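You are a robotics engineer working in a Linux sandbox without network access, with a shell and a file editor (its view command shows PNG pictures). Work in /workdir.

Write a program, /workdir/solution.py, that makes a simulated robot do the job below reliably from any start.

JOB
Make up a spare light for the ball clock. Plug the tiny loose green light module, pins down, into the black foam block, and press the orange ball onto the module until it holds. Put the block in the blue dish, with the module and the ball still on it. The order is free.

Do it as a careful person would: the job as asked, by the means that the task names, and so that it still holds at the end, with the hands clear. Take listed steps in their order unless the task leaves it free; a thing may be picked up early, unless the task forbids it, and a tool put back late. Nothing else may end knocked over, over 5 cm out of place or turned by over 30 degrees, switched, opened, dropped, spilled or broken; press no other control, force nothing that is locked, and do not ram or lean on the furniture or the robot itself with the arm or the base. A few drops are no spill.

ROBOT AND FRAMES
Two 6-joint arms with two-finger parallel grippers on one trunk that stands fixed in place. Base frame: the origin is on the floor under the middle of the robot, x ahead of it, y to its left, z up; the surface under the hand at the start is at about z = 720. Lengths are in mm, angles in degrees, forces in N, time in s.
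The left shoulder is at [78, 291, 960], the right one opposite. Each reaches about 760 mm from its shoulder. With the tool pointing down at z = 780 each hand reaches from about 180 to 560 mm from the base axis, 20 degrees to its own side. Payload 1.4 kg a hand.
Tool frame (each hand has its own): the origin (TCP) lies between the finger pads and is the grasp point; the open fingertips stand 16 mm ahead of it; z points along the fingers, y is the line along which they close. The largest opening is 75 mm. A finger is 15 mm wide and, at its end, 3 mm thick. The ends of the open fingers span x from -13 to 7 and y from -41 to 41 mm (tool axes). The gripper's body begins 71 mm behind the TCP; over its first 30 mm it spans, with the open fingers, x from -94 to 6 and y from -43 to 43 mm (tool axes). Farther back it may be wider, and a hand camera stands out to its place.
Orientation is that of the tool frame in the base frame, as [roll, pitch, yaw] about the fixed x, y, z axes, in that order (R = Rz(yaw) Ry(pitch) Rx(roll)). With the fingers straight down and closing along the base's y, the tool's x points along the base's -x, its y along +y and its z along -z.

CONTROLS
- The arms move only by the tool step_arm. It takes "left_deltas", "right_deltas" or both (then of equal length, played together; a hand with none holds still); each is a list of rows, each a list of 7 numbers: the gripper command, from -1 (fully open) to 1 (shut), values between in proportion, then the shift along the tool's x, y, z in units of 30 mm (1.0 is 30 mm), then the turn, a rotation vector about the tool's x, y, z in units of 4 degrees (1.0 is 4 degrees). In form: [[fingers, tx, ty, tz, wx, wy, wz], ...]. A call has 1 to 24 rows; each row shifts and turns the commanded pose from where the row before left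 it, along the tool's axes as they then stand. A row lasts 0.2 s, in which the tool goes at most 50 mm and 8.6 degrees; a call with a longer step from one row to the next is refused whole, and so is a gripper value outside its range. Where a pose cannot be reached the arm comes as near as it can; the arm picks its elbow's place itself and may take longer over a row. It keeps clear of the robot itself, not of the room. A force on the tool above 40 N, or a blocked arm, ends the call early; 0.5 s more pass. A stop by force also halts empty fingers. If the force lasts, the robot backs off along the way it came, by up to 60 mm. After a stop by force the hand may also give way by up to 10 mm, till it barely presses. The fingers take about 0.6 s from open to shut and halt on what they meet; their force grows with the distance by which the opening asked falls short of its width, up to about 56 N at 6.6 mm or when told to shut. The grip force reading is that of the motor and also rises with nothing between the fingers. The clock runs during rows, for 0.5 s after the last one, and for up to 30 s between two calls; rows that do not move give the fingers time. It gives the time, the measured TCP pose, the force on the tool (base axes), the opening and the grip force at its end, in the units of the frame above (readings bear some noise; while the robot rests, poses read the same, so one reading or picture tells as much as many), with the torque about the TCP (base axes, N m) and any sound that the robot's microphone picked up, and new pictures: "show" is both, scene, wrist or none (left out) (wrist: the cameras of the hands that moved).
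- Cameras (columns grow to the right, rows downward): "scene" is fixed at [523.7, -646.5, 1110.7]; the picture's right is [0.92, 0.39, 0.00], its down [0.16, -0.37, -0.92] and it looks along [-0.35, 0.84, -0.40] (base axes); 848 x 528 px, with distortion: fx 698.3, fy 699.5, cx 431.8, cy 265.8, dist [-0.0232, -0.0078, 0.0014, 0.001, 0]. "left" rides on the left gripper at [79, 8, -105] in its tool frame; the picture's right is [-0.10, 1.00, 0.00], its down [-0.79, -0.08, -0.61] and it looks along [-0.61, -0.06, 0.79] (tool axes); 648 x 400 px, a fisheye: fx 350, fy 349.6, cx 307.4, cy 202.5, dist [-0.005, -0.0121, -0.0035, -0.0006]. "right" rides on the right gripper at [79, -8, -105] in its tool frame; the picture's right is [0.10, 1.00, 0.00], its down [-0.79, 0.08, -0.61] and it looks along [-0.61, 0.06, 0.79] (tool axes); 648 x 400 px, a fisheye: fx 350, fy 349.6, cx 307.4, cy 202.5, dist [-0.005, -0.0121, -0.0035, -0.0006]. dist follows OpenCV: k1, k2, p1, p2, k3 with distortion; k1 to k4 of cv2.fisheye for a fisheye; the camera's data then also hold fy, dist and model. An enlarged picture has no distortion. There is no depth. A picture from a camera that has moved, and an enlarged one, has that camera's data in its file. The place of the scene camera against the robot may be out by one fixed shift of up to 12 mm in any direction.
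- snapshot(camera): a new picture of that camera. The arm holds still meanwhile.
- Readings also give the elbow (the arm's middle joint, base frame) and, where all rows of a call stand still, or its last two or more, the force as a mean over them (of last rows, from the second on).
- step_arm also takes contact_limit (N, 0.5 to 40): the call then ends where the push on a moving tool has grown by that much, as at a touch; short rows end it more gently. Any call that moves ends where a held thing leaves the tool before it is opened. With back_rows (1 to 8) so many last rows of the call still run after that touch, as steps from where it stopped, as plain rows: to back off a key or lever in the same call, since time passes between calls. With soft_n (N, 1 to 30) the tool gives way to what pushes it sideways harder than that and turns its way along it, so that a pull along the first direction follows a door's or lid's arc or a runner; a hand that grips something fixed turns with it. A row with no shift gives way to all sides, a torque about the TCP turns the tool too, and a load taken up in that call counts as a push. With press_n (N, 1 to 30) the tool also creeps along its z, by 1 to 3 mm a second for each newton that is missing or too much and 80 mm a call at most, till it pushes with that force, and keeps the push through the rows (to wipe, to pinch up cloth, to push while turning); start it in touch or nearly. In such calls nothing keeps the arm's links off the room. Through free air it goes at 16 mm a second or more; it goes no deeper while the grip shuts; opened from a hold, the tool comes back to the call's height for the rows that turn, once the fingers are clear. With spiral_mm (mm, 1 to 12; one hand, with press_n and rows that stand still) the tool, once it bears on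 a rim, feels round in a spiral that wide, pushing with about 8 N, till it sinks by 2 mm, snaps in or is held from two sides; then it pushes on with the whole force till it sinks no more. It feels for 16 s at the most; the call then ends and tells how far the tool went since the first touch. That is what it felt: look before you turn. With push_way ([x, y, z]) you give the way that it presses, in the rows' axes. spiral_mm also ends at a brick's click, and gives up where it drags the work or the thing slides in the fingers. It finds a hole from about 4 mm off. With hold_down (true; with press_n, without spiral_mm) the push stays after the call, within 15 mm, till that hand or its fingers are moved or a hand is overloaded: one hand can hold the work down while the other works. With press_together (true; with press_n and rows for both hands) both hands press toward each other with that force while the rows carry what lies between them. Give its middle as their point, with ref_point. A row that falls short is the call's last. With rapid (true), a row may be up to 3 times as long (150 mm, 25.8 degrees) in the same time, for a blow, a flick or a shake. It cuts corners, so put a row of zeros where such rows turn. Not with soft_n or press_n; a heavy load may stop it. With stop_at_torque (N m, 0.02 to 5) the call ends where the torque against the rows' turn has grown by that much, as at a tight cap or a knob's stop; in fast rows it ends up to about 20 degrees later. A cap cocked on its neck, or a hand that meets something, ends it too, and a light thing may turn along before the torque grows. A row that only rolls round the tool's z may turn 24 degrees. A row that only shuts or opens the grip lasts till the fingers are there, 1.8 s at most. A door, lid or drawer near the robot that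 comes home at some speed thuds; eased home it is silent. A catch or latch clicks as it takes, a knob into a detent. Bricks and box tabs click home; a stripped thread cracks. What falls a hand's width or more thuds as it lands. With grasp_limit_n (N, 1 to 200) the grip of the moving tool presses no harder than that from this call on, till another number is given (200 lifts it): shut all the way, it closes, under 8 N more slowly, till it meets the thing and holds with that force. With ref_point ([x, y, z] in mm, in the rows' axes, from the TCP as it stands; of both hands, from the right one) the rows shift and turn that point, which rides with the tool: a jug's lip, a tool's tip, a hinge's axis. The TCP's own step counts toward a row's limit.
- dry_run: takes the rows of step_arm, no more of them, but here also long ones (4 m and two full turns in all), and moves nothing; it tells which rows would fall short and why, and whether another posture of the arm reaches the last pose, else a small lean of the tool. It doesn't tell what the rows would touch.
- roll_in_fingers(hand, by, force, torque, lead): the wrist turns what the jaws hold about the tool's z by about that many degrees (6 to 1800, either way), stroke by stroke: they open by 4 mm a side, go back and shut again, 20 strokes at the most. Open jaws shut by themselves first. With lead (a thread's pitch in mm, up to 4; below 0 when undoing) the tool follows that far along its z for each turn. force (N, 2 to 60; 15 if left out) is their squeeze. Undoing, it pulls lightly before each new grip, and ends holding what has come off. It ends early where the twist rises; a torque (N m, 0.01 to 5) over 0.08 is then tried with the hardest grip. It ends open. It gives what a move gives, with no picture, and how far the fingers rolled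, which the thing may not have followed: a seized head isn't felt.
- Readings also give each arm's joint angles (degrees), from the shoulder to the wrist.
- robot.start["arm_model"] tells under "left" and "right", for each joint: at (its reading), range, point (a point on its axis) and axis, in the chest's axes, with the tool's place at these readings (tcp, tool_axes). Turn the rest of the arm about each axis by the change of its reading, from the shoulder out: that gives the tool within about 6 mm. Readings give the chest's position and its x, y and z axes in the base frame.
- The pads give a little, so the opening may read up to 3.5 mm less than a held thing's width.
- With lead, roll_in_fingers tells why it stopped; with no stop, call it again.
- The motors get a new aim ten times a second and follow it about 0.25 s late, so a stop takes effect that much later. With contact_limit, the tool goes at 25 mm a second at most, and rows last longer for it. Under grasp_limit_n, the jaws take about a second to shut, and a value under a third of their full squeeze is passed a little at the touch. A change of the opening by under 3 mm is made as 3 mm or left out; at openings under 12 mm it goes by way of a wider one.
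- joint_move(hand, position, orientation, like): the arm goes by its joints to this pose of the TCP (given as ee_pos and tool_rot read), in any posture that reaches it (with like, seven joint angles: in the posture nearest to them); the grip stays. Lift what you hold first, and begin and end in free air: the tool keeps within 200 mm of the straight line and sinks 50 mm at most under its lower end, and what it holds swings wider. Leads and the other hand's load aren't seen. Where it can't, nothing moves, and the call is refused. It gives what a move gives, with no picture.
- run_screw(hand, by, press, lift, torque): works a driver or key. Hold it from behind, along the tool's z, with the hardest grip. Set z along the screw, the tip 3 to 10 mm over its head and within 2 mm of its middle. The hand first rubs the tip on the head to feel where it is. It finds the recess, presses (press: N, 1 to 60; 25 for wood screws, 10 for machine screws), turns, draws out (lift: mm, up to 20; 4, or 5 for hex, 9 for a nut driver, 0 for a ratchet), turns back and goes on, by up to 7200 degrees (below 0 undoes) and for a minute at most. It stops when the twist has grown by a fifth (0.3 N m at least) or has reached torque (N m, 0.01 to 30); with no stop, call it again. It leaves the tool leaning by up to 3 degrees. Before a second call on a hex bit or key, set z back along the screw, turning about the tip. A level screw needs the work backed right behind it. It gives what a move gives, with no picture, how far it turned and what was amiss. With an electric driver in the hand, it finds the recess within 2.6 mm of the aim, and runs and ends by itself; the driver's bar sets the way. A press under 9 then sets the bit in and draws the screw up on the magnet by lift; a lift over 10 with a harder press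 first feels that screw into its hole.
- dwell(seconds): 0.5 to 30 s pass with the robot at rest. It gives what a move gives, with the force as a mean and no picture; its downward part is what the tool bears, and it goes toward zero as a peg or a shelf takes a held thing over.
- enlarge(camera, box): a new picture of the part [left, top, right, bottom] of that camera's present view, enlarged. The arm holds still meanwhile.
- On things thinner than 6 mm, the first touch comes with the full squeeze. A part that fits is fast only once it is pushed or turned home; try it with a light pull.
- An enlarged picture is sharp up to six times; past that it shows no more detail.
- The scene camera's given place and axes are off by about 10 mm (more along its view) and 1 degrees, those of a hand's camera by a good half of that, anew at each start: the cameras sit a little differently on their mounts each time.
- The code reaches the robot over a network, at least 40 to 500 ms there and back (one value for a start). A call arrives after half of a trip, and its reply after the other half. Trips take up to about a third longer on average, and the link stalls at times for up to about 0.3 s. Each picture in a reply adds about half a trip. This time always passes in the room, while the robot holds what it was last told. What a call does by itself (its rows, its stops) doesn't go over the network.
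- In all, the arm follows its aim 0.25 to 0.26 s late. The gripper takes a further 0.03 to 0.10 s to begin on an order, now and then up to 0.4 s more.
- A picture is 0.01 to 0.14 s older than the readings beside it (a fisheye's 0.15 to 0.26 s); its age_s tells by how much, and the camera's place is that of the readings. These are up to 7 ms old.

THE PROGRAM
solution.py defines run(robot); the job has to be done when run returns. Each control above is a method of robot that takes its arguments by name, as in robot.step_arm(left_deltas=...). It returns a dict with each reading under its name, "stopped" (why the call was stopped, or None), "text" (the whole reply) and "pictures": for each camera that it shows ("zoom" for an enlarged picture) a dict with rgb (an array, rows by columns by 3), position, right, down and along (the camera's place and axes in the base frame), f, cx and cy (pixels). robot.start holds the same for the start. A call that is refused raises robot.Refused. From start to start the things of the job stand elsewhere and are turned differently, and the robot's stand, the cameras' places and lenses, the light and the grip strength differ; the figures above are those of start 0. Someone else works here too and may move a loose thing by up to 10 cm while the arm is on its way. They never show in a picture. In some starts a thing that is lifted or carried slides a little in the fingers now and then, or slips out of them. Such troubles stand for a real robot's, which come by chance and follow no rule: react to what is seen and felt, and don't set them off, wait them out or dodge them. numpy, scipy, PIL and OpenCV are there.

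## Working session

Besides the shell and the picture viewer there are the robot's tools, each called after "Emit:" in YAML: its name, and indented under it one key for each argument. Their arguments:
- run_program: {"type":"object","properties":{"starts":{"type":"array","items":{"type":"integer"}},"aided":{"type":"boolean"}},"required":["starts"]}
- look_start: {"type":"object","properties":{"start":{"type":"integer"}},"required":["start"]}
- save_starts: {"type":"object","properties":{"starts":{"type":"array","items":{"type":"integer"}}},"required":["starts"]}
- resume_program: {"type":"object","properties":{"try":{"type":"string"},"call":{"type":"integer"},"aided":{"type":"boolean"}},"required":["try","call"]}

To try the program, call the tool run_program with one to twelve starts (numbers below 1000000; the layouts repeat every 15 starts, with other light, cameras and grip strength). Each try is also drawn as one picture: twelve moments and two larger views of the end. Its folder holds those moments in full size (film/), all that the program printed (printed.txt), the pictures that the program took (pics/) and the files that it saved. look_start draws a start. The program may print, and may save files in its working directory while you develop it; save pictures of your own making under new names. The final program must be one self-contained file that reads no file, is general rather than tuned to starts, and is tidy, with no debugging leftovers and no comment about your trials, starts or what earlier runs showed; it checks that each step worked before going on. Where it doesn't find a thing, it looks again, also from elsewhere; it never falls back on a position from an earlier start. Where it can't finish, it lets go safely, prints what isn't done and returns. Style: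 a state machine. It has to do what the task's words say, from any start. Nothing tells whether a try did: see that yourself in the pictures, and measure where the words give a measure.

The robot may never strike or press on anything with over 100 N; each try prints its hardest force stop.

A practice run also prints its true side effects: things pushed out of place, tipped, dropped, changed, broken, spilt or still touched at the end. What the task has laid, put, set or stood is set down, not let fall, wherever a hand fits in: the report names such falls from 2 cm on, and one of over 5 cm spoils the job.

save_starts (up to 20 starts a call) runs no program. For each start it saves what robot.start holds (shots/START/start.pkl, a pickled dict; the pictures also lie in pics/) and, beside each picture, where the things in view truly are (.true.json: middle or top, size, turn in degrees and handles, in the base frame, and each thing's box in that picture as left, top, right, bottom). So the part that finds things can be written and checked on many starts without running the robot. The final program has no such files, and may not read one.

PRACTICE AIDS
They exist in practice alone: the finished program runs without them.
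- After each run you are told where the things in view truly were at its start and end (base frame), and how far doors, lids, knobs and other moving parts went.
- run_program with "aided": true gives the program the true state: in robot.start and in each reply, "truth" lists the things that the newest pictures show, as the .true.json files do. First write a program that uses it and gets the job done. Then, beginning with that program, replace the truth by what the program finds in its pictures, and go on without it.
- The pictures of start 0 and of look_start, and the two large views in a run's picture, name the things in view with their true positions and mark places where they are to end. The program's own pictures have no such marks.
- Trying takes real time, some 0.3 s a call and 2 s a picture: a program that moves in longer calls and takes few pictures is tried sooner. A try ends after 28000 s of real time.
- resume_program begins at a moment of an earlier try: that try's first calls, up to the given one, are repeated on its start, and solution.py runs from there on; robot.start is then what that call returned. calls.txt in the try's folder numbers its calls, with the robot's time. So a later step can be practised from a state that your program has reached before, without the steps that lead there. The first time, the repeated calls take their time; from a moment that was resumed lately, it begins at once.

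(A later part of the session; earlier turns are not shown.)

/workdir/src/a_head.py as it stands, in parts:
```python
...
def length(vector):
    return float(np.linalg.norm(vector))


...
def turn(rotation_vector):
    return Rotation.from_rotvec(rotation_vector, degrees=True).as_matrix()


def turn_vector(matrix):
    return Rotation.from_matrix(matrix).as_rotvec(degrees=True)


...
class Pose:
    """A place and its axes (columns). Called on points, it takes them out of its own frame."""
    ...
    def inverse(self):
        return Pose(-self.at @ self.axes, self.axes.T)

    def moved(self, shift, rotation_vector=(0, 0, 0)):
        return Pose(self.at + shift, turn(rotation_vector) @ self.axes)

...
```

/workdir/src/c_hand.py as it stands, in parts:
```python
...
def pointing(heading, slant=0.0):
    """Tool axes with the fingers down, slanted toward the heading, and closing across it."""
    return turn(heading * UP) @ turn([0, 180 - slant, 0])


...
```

View /workdir/dev/a.png

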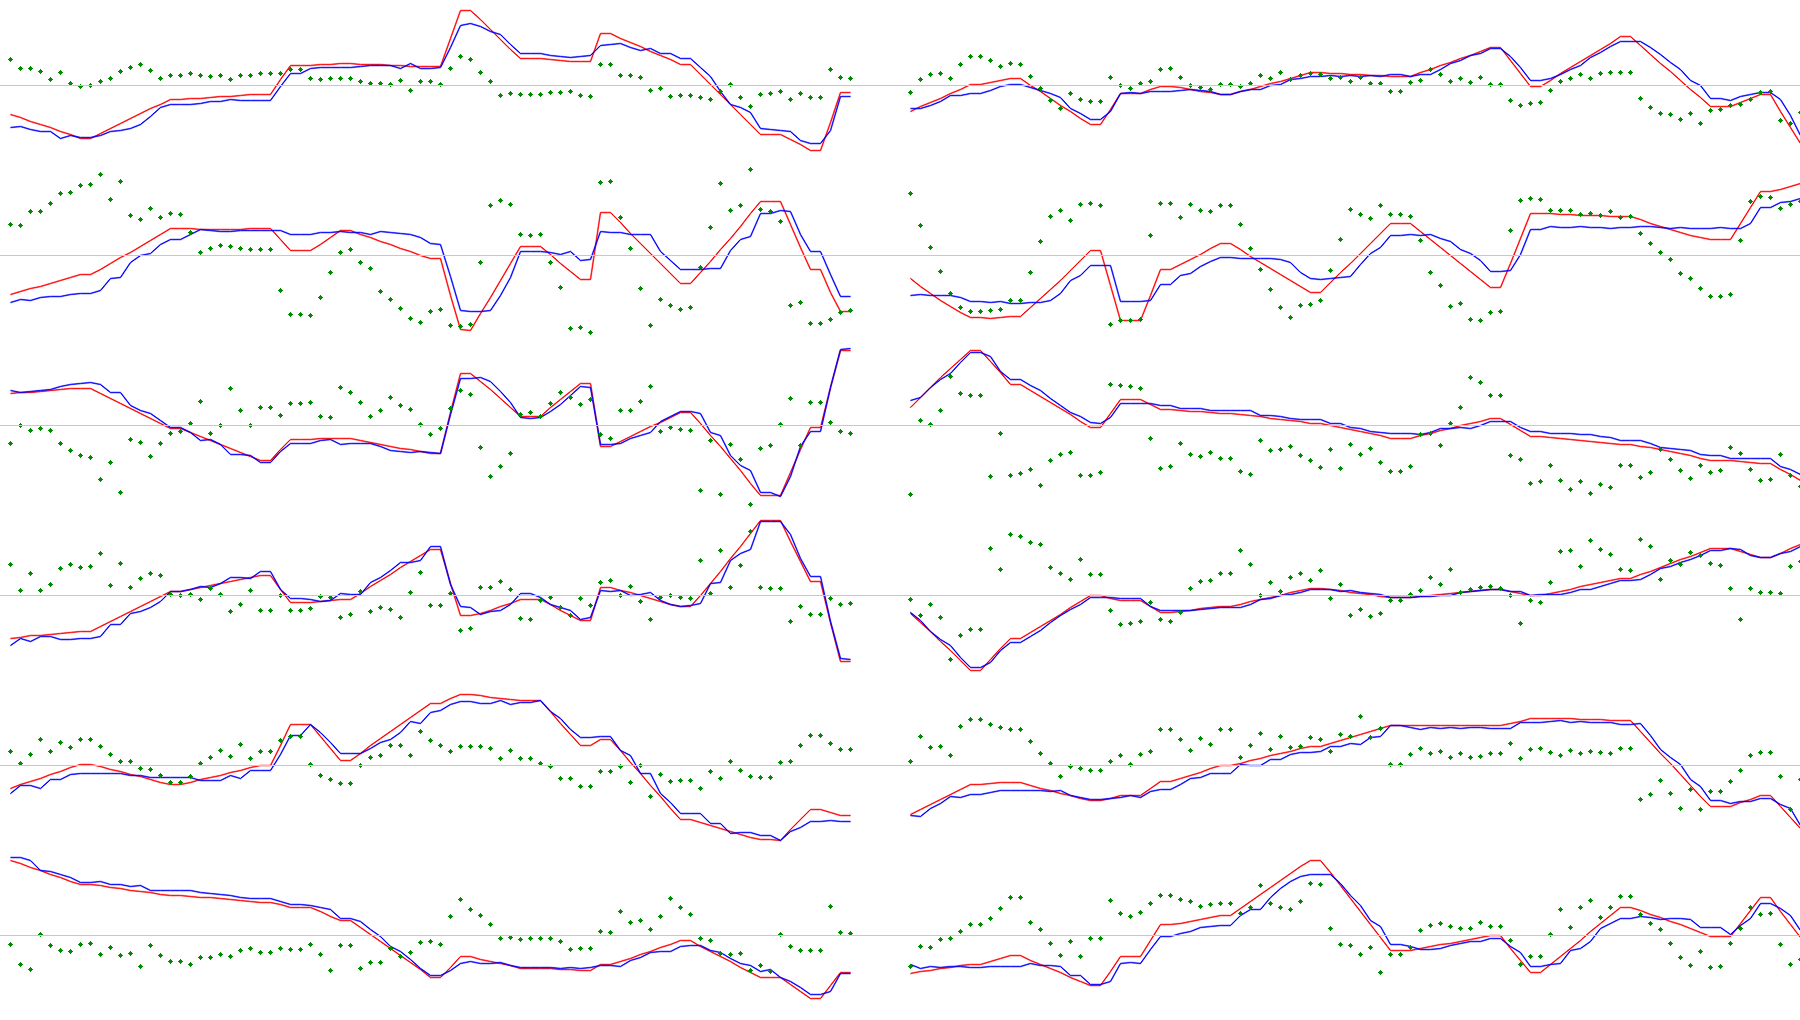

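```bash
cd /workdir && ls . src dev runs && cat src/a_head.py src/b_vision.py
```

```text
.:
dev
pics
runs
shots
solution.py
src
start0

dev:
a.png
base0.py
col.py
dbg.py
e1.py
fing.py
kin.py
m_left.png
m_right.png
m_scene.png
mods.pkl
mont.py
o1.txt
o2.txt
sysid.pkl
sysid.py
t_ba.py
t_coarse.py
t_fine.py
vis0.py

runs:
002_start15
003_start15
004_start0
004_start11
004_start17
004_start4
004_start8
006_start0
007_start0
007_start7

src:
a_head.py
b_vision.py
c_hand.py
"""Make up a spare clock light: module into the foam block, ball onto the module, block into the dish.

The joint readings are some millimetres and degrees off, so each fine move is steered by the hand
camera: it is calibrated on the fingertips, and the known outline of each part is fitted to its
pictures. Lengths are in mm, angles in degrees, forces in N.
"""
from dataclasses import dataclass
from typing import Callable

import cv2
import numpy as np
from scipy.optimize import least_squares
from scipy.spatial.transform import Rotation

UP = np.array([0.0, 0.0, 1.0])
BENCH_Z = 720.0
BENCH_X, BENCH_Y = (150, 700), (-420, 420)

FOAM_SIZE = np.array([50.0, 40.0, 8.0])
BOARD_SIZE = np.array([31.0, 20.0, 3.2])
RING_PLACE, RING_RADIUS, RING_HOLE = (12.8, 7.3), 2.04, 1.12
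COLLAR_RADIUS, COLLAR_HEIGHT = 4.05, 2.4
BALL_RADIUS = 20.0
DISH_SIZE = np.array([95.0, 95.0, 22.0])

FULL_OPENING = 75.0
TIP = np.array([0.0, 0.0, 16.0])
# A finger's outline as its hand camera sees it: tool axes, with y counted from the pad.
FINGER = np.array([[7.2, 18.7, -40.0], [6.9, 7.1, -11.8], [6.4, 2.6, 16.0],
                   [6.3, 0.0, 16.0], [-4.8, 0.0, 16.0], [-24.6, 0.0, -8.0]])


# ---------------------------------------------------------------- geometry

def length(vector):
    return float(np.linalg.norm(vector))


def unit(vectors):
    return vectors / (np.linalg.norm(vectors, axis=-1, keepdims=True) + 1e-12)


def turn(rotation_vector):
    return Rotation.from_rotvec(rotation_vector, degrees=True).as_matrix()


def turn_vector(matrix):
    return Rotation.from_matrix(matrix).as_rotvec(degrees=True)


def turn_onto(start, end):
    """The shortest turn that takes one direction onto another."""
    axis = np.cross(start, end)
    return turn(unit(axis) * np.degrees(np.arctan2(length(axis), np.dot(start, end))))


def wrap(angle, period=360.0):
    return (angle + period / 2) % period - period / 2


def bearing(vector):
    return float(np.degrees(np.arctan2(vector[1], vector[0])))


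def ramp(values, zero, one):
    return np.clip((values - zero) / (one - zero), 0, 1)


def lattice(*spans):
    """All points of a grid about zero; each span is (half width, step)."""
    lines = [np.arange(-half, half + 1e-6, step) for half, step in spans]
    return np.stack(np.meshgrid(*lines), -1).reshape(-1, len(spans))


class Pose:
    """A place and its axes (columns). Called on points, it takes them out of its own frame."""

    def __init__(self, at, axes=None):
        self.at = np.array(at, float)
        self.axes = np.eye(3) if axes is None else axes

    def __call__(self, points):
        return np.asarray(points, float) @ self.axes.T + self.at

    def __matmul__(self, other):
        return Pose(self(other.at), self.axes @ other.axes)

    def inverse(self):
        return Pose(-self.at @ self.axes, self.axes.T)

    def moved(self, shift, rotation_vector=(0, 0, 0)):
        return Pose(self.at + shift, turn(rotation_vector) @ self.axes)

    @property
    def yaw(self):
        return bearing(self.axes[:, 0])

    @property
    def tilt(self):
        return float(np.degrees(np.arccos(np.clip(self.axes[2, 2], -1, 1))))


# ---------------------------------------------------------------- outlines
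# An outline is an array of short segments that run clockwise round a thing as the camera sees it.

def line(start, end, count, trim=0.1):
    share = np.linspace(trim, 1 - trim, count + 1)[:, None]
    points = np.asarray(start) * (1 - share) + np.asarray(end) * share
    return np.stack([points[:-1], points[1:]], 1)


def circle(middle, radius, count, facing=UP):
    angle = np.linspace(0, -2 * np.pi, count + 1)
    points = radius / np.cos(np.pi / count) * np.column_stack([np.cos(angle), np.sin(angle), 0 * angle])
    points = points @ turn_onto(UP, facing).T + middle
    return np.stack([points[:-1], points[1:]], 1)


def box_outline(size, eye, trim=0.08):
    """A box with its origin in the middle of its top."""
    corners = np.array([[1, 1, 0], [1, -1, 0], [-1, -1, 0], [-1, 1, 0], [1, 1, 0]]) * size / 2
    sides = []
    for start, end in zip(corners[:-1], corners[1:]):
        drop = size[2] * UP if np.dot(eye - start, start + end) > 0 else 0
        sides.append(line(start - drop, end - drop, 14, trim))
    return np.concatenate(sides)


def foam_outline(eye):
    return box_outline(FOAM_SIZE, eye)


def board_outline(eye):
    return box_outline(BOARD_SIZE * [1, 1, 0], eye)


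def dish_outline(eye):
    return box_outline(DISH_SIZE * [1, 1, 0.8], eye, 0.2)


def marks_outline(eye):
    """The module's white marks: four rings round its holes and the far side of the lamp's collar."""
    parts = []
    for signs in ((1, 1), (1, -1), (-1, -1), (-1, 1)):
        middle = np.append(np.multiply(signs, RING_PLACE), 0)
        parts += [circle(middle, RING_RADIUS, 16), circle(middle, RING_HOLE, 8)[:, ::-1]]
    collar = circle(COLLAR_HEIGHT * UP, COLLAR_RADIUS, 32)
    return np.concatenate(parts + [collar[collar[:, 0, :2] @ eye[:2] < 0]])


def ball_outline(eye, radius=BALL_RADIUS):
    share = (radius / length(eye)) ** 2
    return circle(eye * share, radius * np.sqrt(1 - share), 72, unit(eye))


def fingers_outline(opening):
    parts = []
    for side in (1, -1):
        corners = ((FINGER + [0, opening / 2, 0]) * [1, side, 1])[::-side]
        for start, end in zip(corners[:-1], corners[1:]):
            parts.append(line(start, end, 2 + int(length(end - start) / 3), 0.12))
    return np.concatenate(parts)


@dataclass(frozen=True)
class Thing:
    name: str
    height: float        # of its origin over what it lies on
    radius: float
    symmetry: float      # the turn after which it looks the same
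    likeness: Callable   # 0 to 1, from redness, blueness and brightness against the bench's
    outline: Callable
    sharp_outline: Callable
    contrast: tuple      # weights of log red, green and blue that are high inside the sharp outline


def foam_likeness(red, blue, bright):
    return ramp(red, -0.15, -0.3) * ramp(red, -0.85, -0.7) * ramp(blue, 0.1, 0.25) * ramp(bright, 0.4, 0.1)


def module_likeness(red, blue, bright):
    green_or_white = np.maximum(ramp(red + blue, -0.15, -0.3), ramp(bright, -0.1, 0.2))
    return ramp(red, -0.18, -0.33) * ramp(blue, 0.6, 0.45) * green_or_white


def ball_likeness(red, blue, bright):
    return ramp(red - blue, 0.15, 0.35) * ramp(red, -0.1, 0.05)


def dish_likeness(red, blue, bright):
    return ramp(red, -0.2, -0.45) * ramp(blue, 0.2, 0.45)


FOAM = Thing("foam block", FOAM_SIZE[2], 32, 180, foam_likeness, foam_outline, foam_outline, (-1, 0, 0.5))
MODULE = Thing("light module", BOARD_SIZE[2], 19, 180, module_likeness, board_outline, marks_outline, (0.5, 0, 0.5))
BALL = Thing("ball", BALL_RADIUS, 22, 10, ball_likeness, ball_outline, ball_outline, (1, 0, -1))
DISH = Thing("dish", DISH_SIZE[2], 62, 90, dish_likeness, dish_outline, dish_outline, (-1, 0, 0.7))


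# ---------------------------------------------------------------- vision

class View:
    """One picture with its camera's model and pose."""

    def __init__(self, picture, pose=None):
        self.rgb = np.asarray(picture["rgb"])
        self.log = np.log(cv2.GaussianBlur(self.rgb.astype(np.float32), (0, 0), 0.8) + 10)
        self.pose = pose or Pose(picture["position"],
                                 np.column_stack([picture[axis] for axis in ("right", "down", "along")]))
        self.focal = np.array([picture["f"], picture.get("fy", picture["f"])])
        self.middle = np.array([picture["cx"], picture["cy"]])
        self.fisheye, self.dist = picture.get("model") == "fisheye", picture.get("dist")
        self.clear = np.ones(self.rgb.shape[:2], np.float32)

    def project(self, points):
        local = (np.asarray(points, float) - self.pose.at) @ self.pose.axes
        xy = local[..., :2] / np.maximum(local[..., 2:], 1.0)
        square = np.sum(xy * xy, axis=-1, keepdims=True) + 1e-12
        if self.fisheye:
            angle = np.arctan(np.sqrt(square))
            xy = xy / np.sqrt(square) * angle * np.polyval([*self.dist[::-1], 1], angle ** 2)
        elif self.dist is not None:
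            xy = xy * np.polyval([self.dist[4], self.dist[1], self.dist[0], 1], np.minimum(square, 1.5))
        return xy * self.focal + self.middle

    def scale_at(self, point):
        return self.focal[0] / length(point - self.pose.at)

    def hide(self, points, margin=1.5):
        """Rule out the part of the picture that this polygon covers."""
        corners = [self.project(points).round().astype(np.int32)]
        cv2.fillPoly(self.clear, corners, 0)
        cv2.polylines(self.clear, corners, True, 0, 1 + int(2 * margin * self.scale_at(points.mean(0))))

    def shows(self, pixels):
        return sample(self.clear, pixels, cv2.BORDER_CONSTANT) > 0.99

    def shade(self, contrast):
        return self.log @ np.float32(contrast)

    def tints(self):
        """Redness, blueness and brightness of each pixel against the bench's own."""
        tints = self.log @ np.float32([[1, 0, 1 / 3], [-1, -1, 1 / 3], [0, 1, 1 / 3]])
        points = bench_grid(0, 10)
        pixels = self.project(points)
        bench = sample(tints, pixels)[self.shows(pixels)]
        bench = bench[bench[:, 0] >= np.percentile(bench[:, 0], 30)]
        return np.moveaxis(tints - np.median(bench, 0), -1, 0)


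def sample(image, pixels, border=cv2.BORDER_REPLICATE):
    grid = np.float32(pixels if pixels.ndim == 3 else pixels[None])
    values = cv2.remap(image, grid, None, cv2.INTER_LINEAR, borderMode=border)
    return values if pixels.ndim == 3 else values[0]


def bench_grid(height, step):
    y, x = np.meshgrid(np.arange(*BENCH_Y, step), np.arange(*BENCH_X, step))
    return np.stack([x, y, np.full(x.shape, BENCH_Z + height)], -1)


def outward(ends):
    return unit((ends[:, 1] - ends[:, 0])[:, ::-1] * [1, -1])


def search(view, image, outline, guess, shifts, yaws, gap, cap=1.0):
    """Try an outline at many poses; gives the one where the image falls most from inside to outside."""
    best = (guess, -np.inf)
    for yaw in yaws:
        pose = guess.moved(0, yaw * UP)
        segments = pose(outline(pose.inverse()(view.pose.at))[::2])
        step = outward(view.project(segments)) * max(1.5, gap * view.scale_at(pose.at))
        pixels = view.project(segments.mean(1) + shifts[:, None])
        fall = np.clip(sample(image, pixels - step) - sample(image, pixels + step), -cap, cap) / cap
        shown = view.shows(pixels)
        scores = (fall * shown).sum(1) / np.maximum(shown.sum(1), 0.8 * len(segments))
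        if scores.max() > best[1]:
            best = (pose.moved(shifts[scores.argmax()]), float(scores.max()))
    return best


def find_edges(view, image, segments, reach):
    """For each segment, the steepest fall of the image within so many pixels across it."""
    ends = view.project(segments)
    middle, normal = ends.mean(1), outward(ends)
    steps = np.arange(-reach - 1.5, reach + 1.6, 0.5)
    across = middle[:, None] + steps[:, None] * normal[:, None]
    along = (ends[:, 1] - ends[:, 0])[:, None]
    profile = np.mean([sample(image, across + share * along) for share in np.linspace(-0.4, 0.4, 7)], 0)
    fall, steps = profile[:, :-4] - profile[:, 4:], steps[2:-2]
    peak = 1 + np.argmax((fall * (1 - 0.3 * (steps / reach) ** 2))[:, 1:-1], 1)
    before, top, after = (fall[np.arange(len(peak)), peak + k] for k in (-1, 0, 1))
    offset = steps[peak] + np.clip(0.25 * (after - before) / np.maximum(2 * top - before - after, 1e-6), -1, 1)
    shown = view.shows(middle)
    return middle + offset[:, None] * normal, normal, shown, shown & (top > 0.04)


def fit(view, image, outline, guess, slack, reaches):
    """Pull an outline onto the image's edges; `slack` is the guess's doubt in shift and turn.

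    Gives the pose and the share of the outline that lies on an edge."""
    change, scale = np.zeros(6), view.scale_at(guess.at)
    for reach in reaches:
        pose = guess.moved(change[:3], change[3:])
        segments = outline(pose.inverse()(view.pose.at))
        reach = max(2.0, reach * scale)
        edges, normal, shown, found = find_edges(view, image, pose(segments), reach)

        def misses(x):
            return np.sum((view.project(guess.moved(x[:3], x[3:])(segments.mean(1))) - edges) * normal, 1)

        def residuals(x):
            miss = misses(x)[found] / (reach / 5)
            return np.append(np.sign(miss) * np.sqrt(np.log1p(miss ** 2)), 2 * x / slack)

        change = least_squares(residuals, change, x_scale=slack, diff_step=None, max_nfev=25).x
    on_edge = found & (np.abs(misses(change)) < max(1.0, 0.2 * scale))
    return guess.moved(change[:3], change[3:]), on_edge.sum() / max(shown.sum(), 0.7 * len(shown))


def spot(view, thing, near=None, within=150.0, base=0.0):
    """Find a thing in a wide picture by its colour and outline; gives a rough pose and a score."""
    likeness = np.float32(thing.likeness(*view.tints()))
    points = bench_grid(base + thing.height, 2)
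    pixels = view.project(points)
    plan = sample(likeness, pixels) * view.shows(pixels)
    blob = cv2.GaussianBlur(plan, (0, 0), thing.radius / 5) - cv2.GaussianBlur(plan, (0, 0), thing.radius / 2)
    peaks = (blob > 0.12) & (blob == cv2.dilate(blob, np.ones((15, 15))))
    if near is not None:
        peaks &= np.linalg.norm(points[..., :2] - near[:2], axis=-1) < within
    step = thing.radius / 16
    shifts, yaws = lattice((6 * step, step), (6 * step, step), (0, 1)), np.arange(0, thing.symmetry, 10)
    best = (None, 0.0)
    for point in points[peaks][np.argsort(-blob[peaks])[:4]]:
        pose, _ = search(view, likeness, thing.outline, Pose(point), shifts, yaws, 2.5 * step)
        pose, _ = fit(view, likeness, thing.outline, pose, np.array([9, 9, 3, 0.01, 0.01, 9]), (3 * step, step))
        _, score = search(view, likeness, thing.outline, pose, np.zeros((1, 3)), [0], 2.5 * step)
        if score > max(best[1], 0.55):
            best = (pose, score)
    return best


def measure(view, thing, guess, tilt_slack=5.0, outline=None):
    """Fit a thing's sharp outline in an enlarged picture; gives its pose, or None."""
    image, outline = view.shade(thing.contrast), outline or thing.sharp_outline
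    reaches = (2.5, 1.0, 0.4)
    if thing is MODULE:
        ray = unit(guess.at - view.pose.at)
        shifts = lattice((3.2, 0.4), (3.2, 0.4), (12, 4)) @ turn_onto(UP, -ray).T
        guess, _ = search(view, image, outline, guess, shifts, np.arange(-9, 10, 3), 0.45, 0.5)
        reaches = (0.7, 0.5, 0.3, 0.2)
    pose, support = fit(view, image, outline, guess, np.array([9, 9, 9, tilt_slack, tilt_slack, 9]), reaches)
    DEBUG(view, thing, outline, pose, support)
    return pose if support > 0.6 else None
```

```bash
cd /workdir && cat src/c_hand.py dev/dbg.py dev/e1.py
```

```text
# ---------------------------------------------------------------- arms

def pointing(heading, slant=0.0):
    """Tool axes with the fingers down, slanted toward the heading, and closing across it."""
    return turn(heading * UP) @ turn([0, 180 - slant, 0])


class Hand:
    """One arm with its gripper and camera."""

    def __init__(self, robot, side):
        self.robot, self.side, self.reply = robot, side, robot.start
        self.shoulder = np.add(robot.start["arm_model"][side]["point"][0], robot.start["chest position"])
        self.lean = np.eye(3)
        self.eye = self.pose.inverse() @ View(robot.start["pictures"][side]).pose
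        self.grip = -1.0

    def reading(self, name):
        return np.array(self.reply[f"{self.side}_{name}"], float)

    @property
    def pose(self):
        """The tool's pose, with the lean that the camera has seen in its readings taken out."""
        read = Rotation.from_euler("xyz", self.reading("tool_rot"), degrees=True).as_matrix()
        return Pose(self.reading("ee_pos"), self.lean @ read)

    @property
    def opening(self):
        return float(self.reading("width"))

    def facing(self, point):
        return bearing(point - self.shoulder)

    def distance(self, point):
        return length((point - self.shoulder)[:2])

    def heading(self, pose=None):
        pose = pose or self.pose
        ahead = self.facing(pose.at)
        return ahead + wrap(bearing(pose.axes[:, 1]) - 90 - ahead)

    def play(self, rows, **options):
        for first in range(0, len(rows), 24):
            part = [[self.grip, *map(float, row)] for row in rows[first:first + 24]]
            self.reply = self.robot.step_arm(**{f"{self.side}_deltas": part}, **options)
            TRACE(self, part, options)
            if self.reply["stopped"]:
                break

    def move(self, target, speed=120.0, **options):
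        """Go straight toward a pose. The command keeps its lead over the reading, so repeats close in."""
        start = self.pose
        swing = self.heading(target) - self.heading(start)
        rest = turn_vector(start.axes.T @ turn(-swing * UP) @ target.axes)
        count = int(np.ceil(max(length(target.at - start.at) / (0.2 * speed), np.hypot(swing, length(rest)) / 6, 1)))
        path = [Pose(start.at + share * (target.at - start.at),
                     self.lean.T @ turn(share * swing * UP) @ start.axes @ turn(share * rest))
                for share in np.linspace(0, 1, count + 1)]
        steps = [before.inverse() @ after for before, after in zip(path, path[1:])]
        self.play([[*step.at / 30, *turn_vector(step.axes) / 4] for step in steps] + [[0] * 6], **options)

    def shift(self, vector, speed=60.0, **options):
        self.move(self.pose.moved(vector), speed, **options)

    def settle(self, target, tolerance=0.7, speed=60.0, tries=8):
        for _ in range(tries):
            if length(target.at - self.pose.at) < tolerance and length(turn_vector(target.axes @ self.pose.axes.T)) < 1:
                return
            self.move(target, speed)

    def open_to(self, opening):
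        self.grip = float(np.clip(1 - 2 * opening / FULL_OPENING, -1, 1))
        self.play([[0] * 6] * 3)

    def shut(self, force):
        self.grip = 1.0
        self.play([[0] * 6] * 5, grasp_limit_n=force)

    def view_of(self, picture):
        view, tool = View(picture, self.pose @ self.eye), self.pose
        finger = np.vstack([[8, 30, -65], FINGER, [-60, 0, -33], [-60, 30, -70]]) + [0, self.opening / 2, 0]
        for side in (1, -1):
            view.hide(tool(finger * [1, side, 1]), 0.7)
        view.hide(tool([[-38, -80, -38], [-38, 0, -38], [-38, 80, -38], [-38, 80, -110], [-38, -80, -110]]))
        return view

    def snapshot(self):
        return self.view_of(self.robot.snapshot(camera=self.side)["pictures"][self.side])

    def enlargement(self, point, radius):
        wide = View(self.robot.start["pictures"][self.side], self.pose @ self.eye)
        size = np.array(wide.rgb.shape[1::-1])
        half = np.clip(radius * wide.scale_at(point), 45, 150)
        middle = np.clip(wide.project(point), half, size - half)
        box = [int(edge) for edge in (*(middle - half), *(middle + half))]
        return self.robot.enlarge(camera=self.side, box=box)["pictures"]["zoom"]

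    def zoom(self, point, radius):
        return self.view_of(self.enlargement(point, radius))

    def calibrate(self):
        """Find where the camera sits on the hand from where it sees the fingers."""
        view = View(self.enlargement(self.pose([0, 0, -5]), 48), self.pose @ self.eye)
        image, fingers = view.shade((-0.5, -0.3, -0.2)), fingers_outline(self.opening)
        shifts = lattice((20, 1.25), (20, 1.25), (20, 4)) @ view.pose.axes.T
        tool, _ = search(view, image, lambda eye: fingers, self.pose, shifts, [0], 1.4, 0.3)
        tool, support = fit(view, image, lambda eye: fingers, tool, np.array([9, 9, 9, 1, 1, 1]), (2.5, 1.5, 0.8, 0.5))
        if support > 0.6:
            self.eye = tool.inverse() @ view.pose
        return support > 0.6

    def level(self, flat):
        """Take a thing that lies flat as a spirit level; gives its pose as seen after that."""
        fix = turn_onto(flat.axes[:, 2], UP)
        self.lean = fix @ self.lean
        return Pose(self.pose.at + fix @ (flat.at - self.pose.at), fix @ flat.axes)


np.set_printoptions(precision=1,suppress=True,linewidth=200)
_N=[0]; _T={}
def DEBUG(v,th,outline,pose,sup):
    im=cv2.cvtColor((255*(v.rgb/255.)**.7).astype('u1'),cv2.COLOR_RGB2BGR)
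    uv=v.project(pose(outline(pose.inverse()(v.pose.at))).mean(1))
    for p,s in zip(uv,v.shows(uv)):
        if np.abs(p).max()<5000: cv2.circle(im,(int(p[0]*16),int(p[1]*16)),28,(255,0,255) if s else (0,255,255),-1,cv2.LINE_AA,4)
    _N[0]+=1; cv2.imwrite(f'fit_{_N[0]:03d}.jpg',im)
    print(f'   fit{_N[0]} {th.name} sup {sup:.2f} at {pose.at} yaw {pose.yaw:.1f} tilt {pose.tilt:.1f}')
def TRUE(r):
    for o in r.get('truth') or []:
        if o['centre'][0]<690 and o['name'] in ('black foam block','light module from the foam block','ping pong ball','blue dish'):
            s=(o['centre'],o.get('yaw'),o.get('tilt'))
            if _T.get(o['name'])!=s: print('      TRUE',o['name'][:12],*s,o.get('foot_top_z'))
            _T[o['name']]=s
def TRACE(h,part,options):
    r=h.reply
    extra={k:v for k,v in r.items() if not k.startswith(('left_','right_','chest','truth','pict','text','time','stopped')) and 'joints allow' not in k}
    d=h.lean.T@h.pose.axes@(np.sum(part,0)[1:4]*30)
    print(f" {h.side[0]} t{r['time']} d{d} at{h.pose.at} F{h.reading('wrist_force')} w{h.opening} g{h.reading('gripper_force')}",options or '',r['stopped'] or '',extra or '')
    TRUE(r)
def rel(a,b):
    p=a.inverse()@b; return f'{p.at.round(2).tolist()} rot {turn_vector(p.axes)}'
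def look(h,th,near,base=0):
    p,s=spot(h.snapshot(),th,near,base=base)
    return h.level(measure(h.zoom(p.at,th.radius+3),th,p))
def run(robot):
    TRUE(robot.start); L=Hand(robot,'left'); R=Hand(robot,'right')
    R.move(Pose([300,-300,900],pointing(0)))
    m=np.array(_T['light module from the foam block'][0]); f=np.array(_T['black foam block'][0])
    L.grip=0.0; L.move(Pose(m+[20,-10,110],pointing(L.facing(m)))); print(L.calibrate(),L.eye.at)
    p,s=spot(L.snapshot(),MODULE,m)
    def grasp(p,h): 
        a=L.facing(p.at); return Pose(p.at+(16-3.2+h)*UP,pointing(a+wrap(p.yaw-a,180)))
    L.move(grasp(p,25)); p=look(L,MODULE,p.at)
    L.settle(grasp(p,8)); p=look(L,MODULE,p.at); print('in tool',rel(L.pose,p))
    L.open_to(29)
    L.settle(grasp(p,3))
    for i in range(4):
        L.shift(-2*UP); q=measure(L.zoom(p.at,22),MODULE,p); print('in tool',rel(L.pose,q))
    L.shift(3*UP)
    L.shut(15); q=measure(L.zoom(p.at,22),MODULE,p); print('in tool',rel(L.pose,q)); held=L.pose.inverse()@q
    L.shift(25*UP); q=measure(L.zoom(L.pose(held.at),22),MODULE,L.pose@held); print('in tool',rel(L.pose,q)); held=L.pose.inverse()@q
    a=L.facing(f); L.move(Pose(f+turn(a*UP)@[35,0,0]+(16+22)*UP,pointing(a)),80)
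    F=look(L,FOAM,f)
    def over(F,h):
        cur=L.pose@held; y=cur.yaw+wrap(F.yaw-cur.yaw,180)
        return Pose(F.at+(3.2+h)*UP,turn(y*UP))@held.inverse()
    def both(F,M):
        z=L.zoom(F.at,34); M=measure(z,MODULE,M); z.hide(M(np.array([[1,1,0],[1,-1,0],[-1,-1,0],[-1,1,0]])*[17,11,0])); F2=measure(z,FOAM,F,0.5) or F
        print('module on foam',rel(F2,M),'tool',rel(L.pose,M)); return F2,M
    L.settle(over(F,10)); F,M=both(F,L.pose@held)
    L.settle(over(F,3),0.5); F,M=both(F,L.pose@held)
    for i in range(4):
        L.shift(-2*UP); F,M=both(F,L.pose@held)
    L.open_to(29); L.shift(20*UP); F,M=both(F,M)
    def scene():
        u,v=View(robot.start['pictures']['scene']).project(F.at); TRUE(robot.enlarge(camera='scene',box=[int(u-60),int(v-45),int(u+60),int(v+30)]))
    scene()
    L.open_to(12); L.settle(grasp(M,3.2+7),0.5); F,M=both(F,M); L.settle(grasp(M,3.2+3),0.5)
    for i in range(10):
        L.shift(-3*UP); F,M=both(F,M)
    scene()
    L.shift(45*UP); L.open_to(29); F,M=both(F,M); scene()
```

View /workdir/start0/pics/000_scene.png

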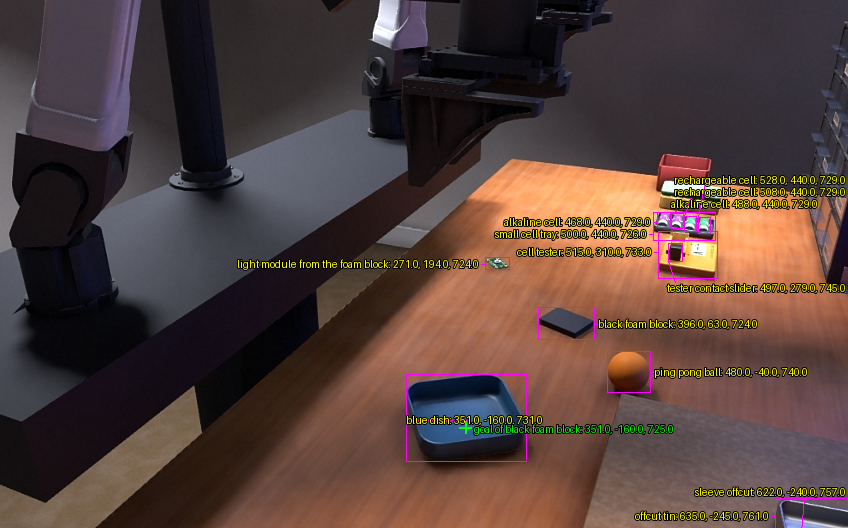

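```bash
cd /workdir && ls runs/006_start0 runs/006_start0/pics | head -100 && cat runs/006_start0/calls.txt | cut -c1-100 | tail -70 && cat dev/kin.py
```

```text
runs/006_start0:
calls.txt
film
film.png
fit_001.jpg
fit_002.jpg
fit_003.jpg
fit_004.jpg
fit_005.jpg
fit_006.jpg
fit_007.jpg
fit_008.jpg
fit_009.jpg
fit_010.jpg
fit_011.jpg
fit_012.jpg
fit_013.jpg
fit_014.jpg
fit_015.jpg
fit_016.jpg
fit_017.jpg
fit_018.jpg
fit_019.jpg
fit_020.jpg
fit_021.jpg
fit_022.jpg
fit_023.jpg
fit_024.jpg
fit_025.jpg
fit_026.jpg
fit_027.jpg
fit_028.jpg
fit_029.jpg
fit_030.jpg
fit_031.jpg
fit_032.jpg
fit_033.jpg
fit_034.jpg
fit_035.jpg
fit_036.jpg
fit_037.jpg
fit_038.jpg
fit_039.jpg
fit_040.jpg
fit_041.jpg
fit_042.jpg
fit_043.jpg
fit_044.jpg
fit_045.jpg
fit_046.jpg
fit_047.jpg
pics
printed.txt
solution.py

runs/006_start0/pics:
000_left.json
000_left.png
000_right.json
000_right.png
000_scene.json
000_scene.png
003_zoom.json
003_zoom.png
004_left.json
004_left.png
007_left.json
007_left.png
008_zoom.json
008_zoom.png
010_left.json
010_left.png
011_zoom.json
011_zoom.png
024_zoom.json
024_zoom.png
026_zoom.json
026_zoom.png
028_zoom.json
028_zoom.png
030_zoom.json
030_zoom.png
034_zoom.json
034_zoom.png
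036_zoom.json
036_zoom.png
039_left.json
039_left.png
040_zoom.json
040_zoom.png
049_zoom.json
049_zoom.png
059_zoom.json
059_zoom.png
062_zoom.json
062_zoom.png
064_zoom.json
064_zoom.png
066_zoom.json
066_zoom.png
38 35.0 s step_arm
39 36.0 s step_arm
40 37.0 s step_arm
41 38.0 s step_arm
42 39.0 s step_arm
43 39.0 s enlarge
44 40.2 s step_arm
45 41.2 s step_arm
46 42.2 s step_arm
47 43.1 s step_arm
48 44.1 s step_arm
49 45.1 s step_arm
50 46.0 s step_arm
51 47.0 s step_arm
52 47.1 s enlarge
53 48.2 s step_arm
54 48.3 s enlarge
55 49.5 s step_arm
56 49.5 s enlarge
57 50.7 s step_arm
58 50.7 s enlarge
59 51.9 s step_arm
60 52.0 s enlarge
61 53.5 s step_arm
62 54.7 s step_arm
63 54.8 s enlarge
64 55.0 s enlarge
65 57.5 s step_arm
66 58.5 s step_arm
67 59.5 s step_arm
68 60.5 s step_arm
69 61.4 s step_arm
70 62.4 s step_arm
71 63.4 s step_arm
72 64.4 s step_arm
73 65.3 s step_arm
74 65.4 s enlarge
75 66.6 s step_arm
76 67.5 s step_arm
77 68.5 s step_arm
78 69.5 s step_arm
79 70.5 s step_arm
80 71.5 s step_arm
81 72.4 s step_arm
82 73.4 s step_arm
83 74.4 s step_arm
84 74.5 s enlarge
85 75.6 s step_arm
86 75.7 s enlarge
87 76.8 s step_arm
88 76.9 s enlarge
89 78.0 s step_arm
90 78.1 s enlarge
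91 79.2 s step_arm
92 79.3 s enlarge
93 80.5 s step_arm
94 80.5 s enlarge
95 81.7 s step_arm
96 81.7 s enlarge
97 82.9 s step_arm
98 82.9 s enlarge
99 84.1 s step_arm
100 84.2 s enlarge
101 85.3 s step_arm
102 85.4 s enlarge
103 85.6 s enlarge
104 87.2 s step_arm
105 88.8 s step_arm
106 88.8 s enlarge
107 89.1 s enlarge
import pickle, numpy as np
from scipy.spatial.transform import Rotation as Rot
from scipy.optimize import least_squares
d=pickle.load(open('/workdir/shots/15/start.pkl','rb'))
def fk(h,q):
    m=d['arm_model'][h]; R=np.eye(3); t=np.zeros(3)
    for i in range(7):
        a=np.array(m['axis'][i]); p=np.array(m['point'][i])
        Ri=Rot.from_rotvec(a*np.radians(q[i]-m['at'][i])).as_matrix()
        t=t+R@(p-Ri@p); R=R@Ri
    return R@np.array(m['tcp'])+t+d['chest position'], R@np.array(m['tool_axes']).T
def ori(yaw,tilt=0,az=0):
    return Rot.from_rotvec(np.radians(tilt)*np.array([np.sin(np.radians(az)),-np.cos(np.radians(az)),0])).as_matrix()@Rot.from_euler('xyz',[180,0,180+yaw],degrees=True).as_matrix()
def ik(h,p,R):
    m=d['arm_model'][h]; rg=np.array(m['range']); idx=[0,1,3,4,5,6]
    def f(x):
        q=np.zeros(7); q[idx]=x; pp,RR=fk(h,q)
        return np.r_[pp-p,200*Rot.from_matrix(RR@R.T).as_rotvec()]
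    s=least_squares(f,np.array(m['at'])[idx],bounds=(rg[idx,0],rg[idx,1]))
    return s.x.round(0),np.linalg.norm(s.fun).round(1)
if __name__=='__main__':
    print(fk('left',[22.7, 8.9, 0.0, 126.8, 43.7, 90.0, 22.7]))
    print(ik('left',np.array([447.4,3.3,822.5]),ori(-31.4)))
    print(ik('left',np.array([480,-40,810]),ori(-40)))
    for tilt in [0,10,20,30,40]:
        for r in [250,350,450,500,550,600,650,700]:
            print(tilt,r,ik('left',np.array([60+r,300,740]),ori(0,tilt,0)),ik('left',np.array([60+r,300,800]),ori(0,tilt,0)))
```

```bash
cd /workdir && cat > dev/e2.py <<'EOF'
np.set_printoptions(precision=2,suppress=True,linewidth=200)
class H2:
    def __init__(s,robot,side):
        s.robot,s.side,s.reply=robot,side,robot.start; s.aim=s.pose; s.model=robot.start['arm_model'][side]
    def reading(s,n): return np.array(s.reply[f'{s.side}_{n}'],float)
    @property
    def pose(s): return Pose(s.reading('ee_pos'),Rotation.from_euler('xyz',s.reading('tool_rot'),degrees=True).as_matrix())
    def twists(s):
        chain,tw=Pose(s.reply['chest position']),[]
        for point,axis,rest,angle in zip(s.model['point'],s.model['axis'],s.model['at'],s.reading('joint angles')):
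            d=chain.axes@axis; tw.append([*np.radians(np.cross(d,s.pose.at-chain(point))),*d])
            spin=turn(np.multiply(axis,angle-rest)); chain=chain@Pose(point-spin@point,spin)
        return np.array(tw)[[0,1,3,4,5,6]]
    def follow(s,path):
        rows=[]
        for p in path:
            st=s.aim.inverse()@p; s.aim=p; rows.append([0.,*map(float,st.at/30),*map(float,turn_vector(st.axes)/4)])
        for i in range(0,len(rows),24):
            s.reply=s.robot.step_arm(**{s.side+'_deltas':rows[i:i+24]})
            if s.reply['stopped']: print('STOP',s.reply['stopped'])
    def line(s,t,step=20):
        rv=turn_vector(t.axes@s.aim.axes.T); n=int(np.ceil(max(length(t.at-s.aim.at)/step,length(rv)/6,1)))
        return [s.aim.moved(k/n*(t.at-s.aim.at),k/n*rv) for k in range(1,n+1)]
    def err(s):
        e=np.r_[s.pose.at-s.aim.at,turn_vector(s.pose.axes@s.aim.axes.T)]
        return np.r_[e,np.linalg.solve(s.twists().T,e)]
B=np.array([.35,1.0,.7,.7,.5,.5])
def run(robot):
    rng=np.random.default_rng(0)
    for side,t in (('left',Pose([400,60,790],pointing(-35))),('right',Pose([480,-140,800],pointing(20,30)))):
        h=H2(robot,side); h.follow(h.line(t)+[t]); print(h.twists())
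        offs=[np.array(o) for o in ([0,0,25],[0,0,-25],[25,0,0],[-25,0,0],[0,25,0],[0,-25,0])]
        for name,amps in (('none',[]),('fast1.6',[a*(-1)**k for k,a in enumerate(np.linspace(1.6,.5,12))]),('fast2.4',[a*(-1)**k for k,a in enumerate(np.linspace(2.4,.6,18))]),
                          ('slow1.5',np.repeat([a*(-1)**k for k,a in enumerate(np.linspace(1.5,.5,10))],2))):
            E=[]
            for o in offs:
                h.follow(h.line(t.moved(o))+[t.moved(o)]*2)
                w=(B*[1,1,1,1,1,1])@h.twists()
                t0=h.reply['time']; h.follow(h.line(t,10)+[t.moved(a*w[:3],a*w[3:]) for a in amps]+[t]); E.append(h.err())
            E=np.array(E); print(side,name,round(h.reply['time']-t0,1),'mean',E.mean(0)[:3],'std',E.std(0)[:3],'joint std',E.std(0)[6:])
        h.follow(h.line(Pose([300,300 if side=='left' else -300,900],pointing(0))))
EOF
cat src/a_head.py src/b_vision.py src/c_hand.py dev/e2.py > solution.py
```

```text
(no output)
```

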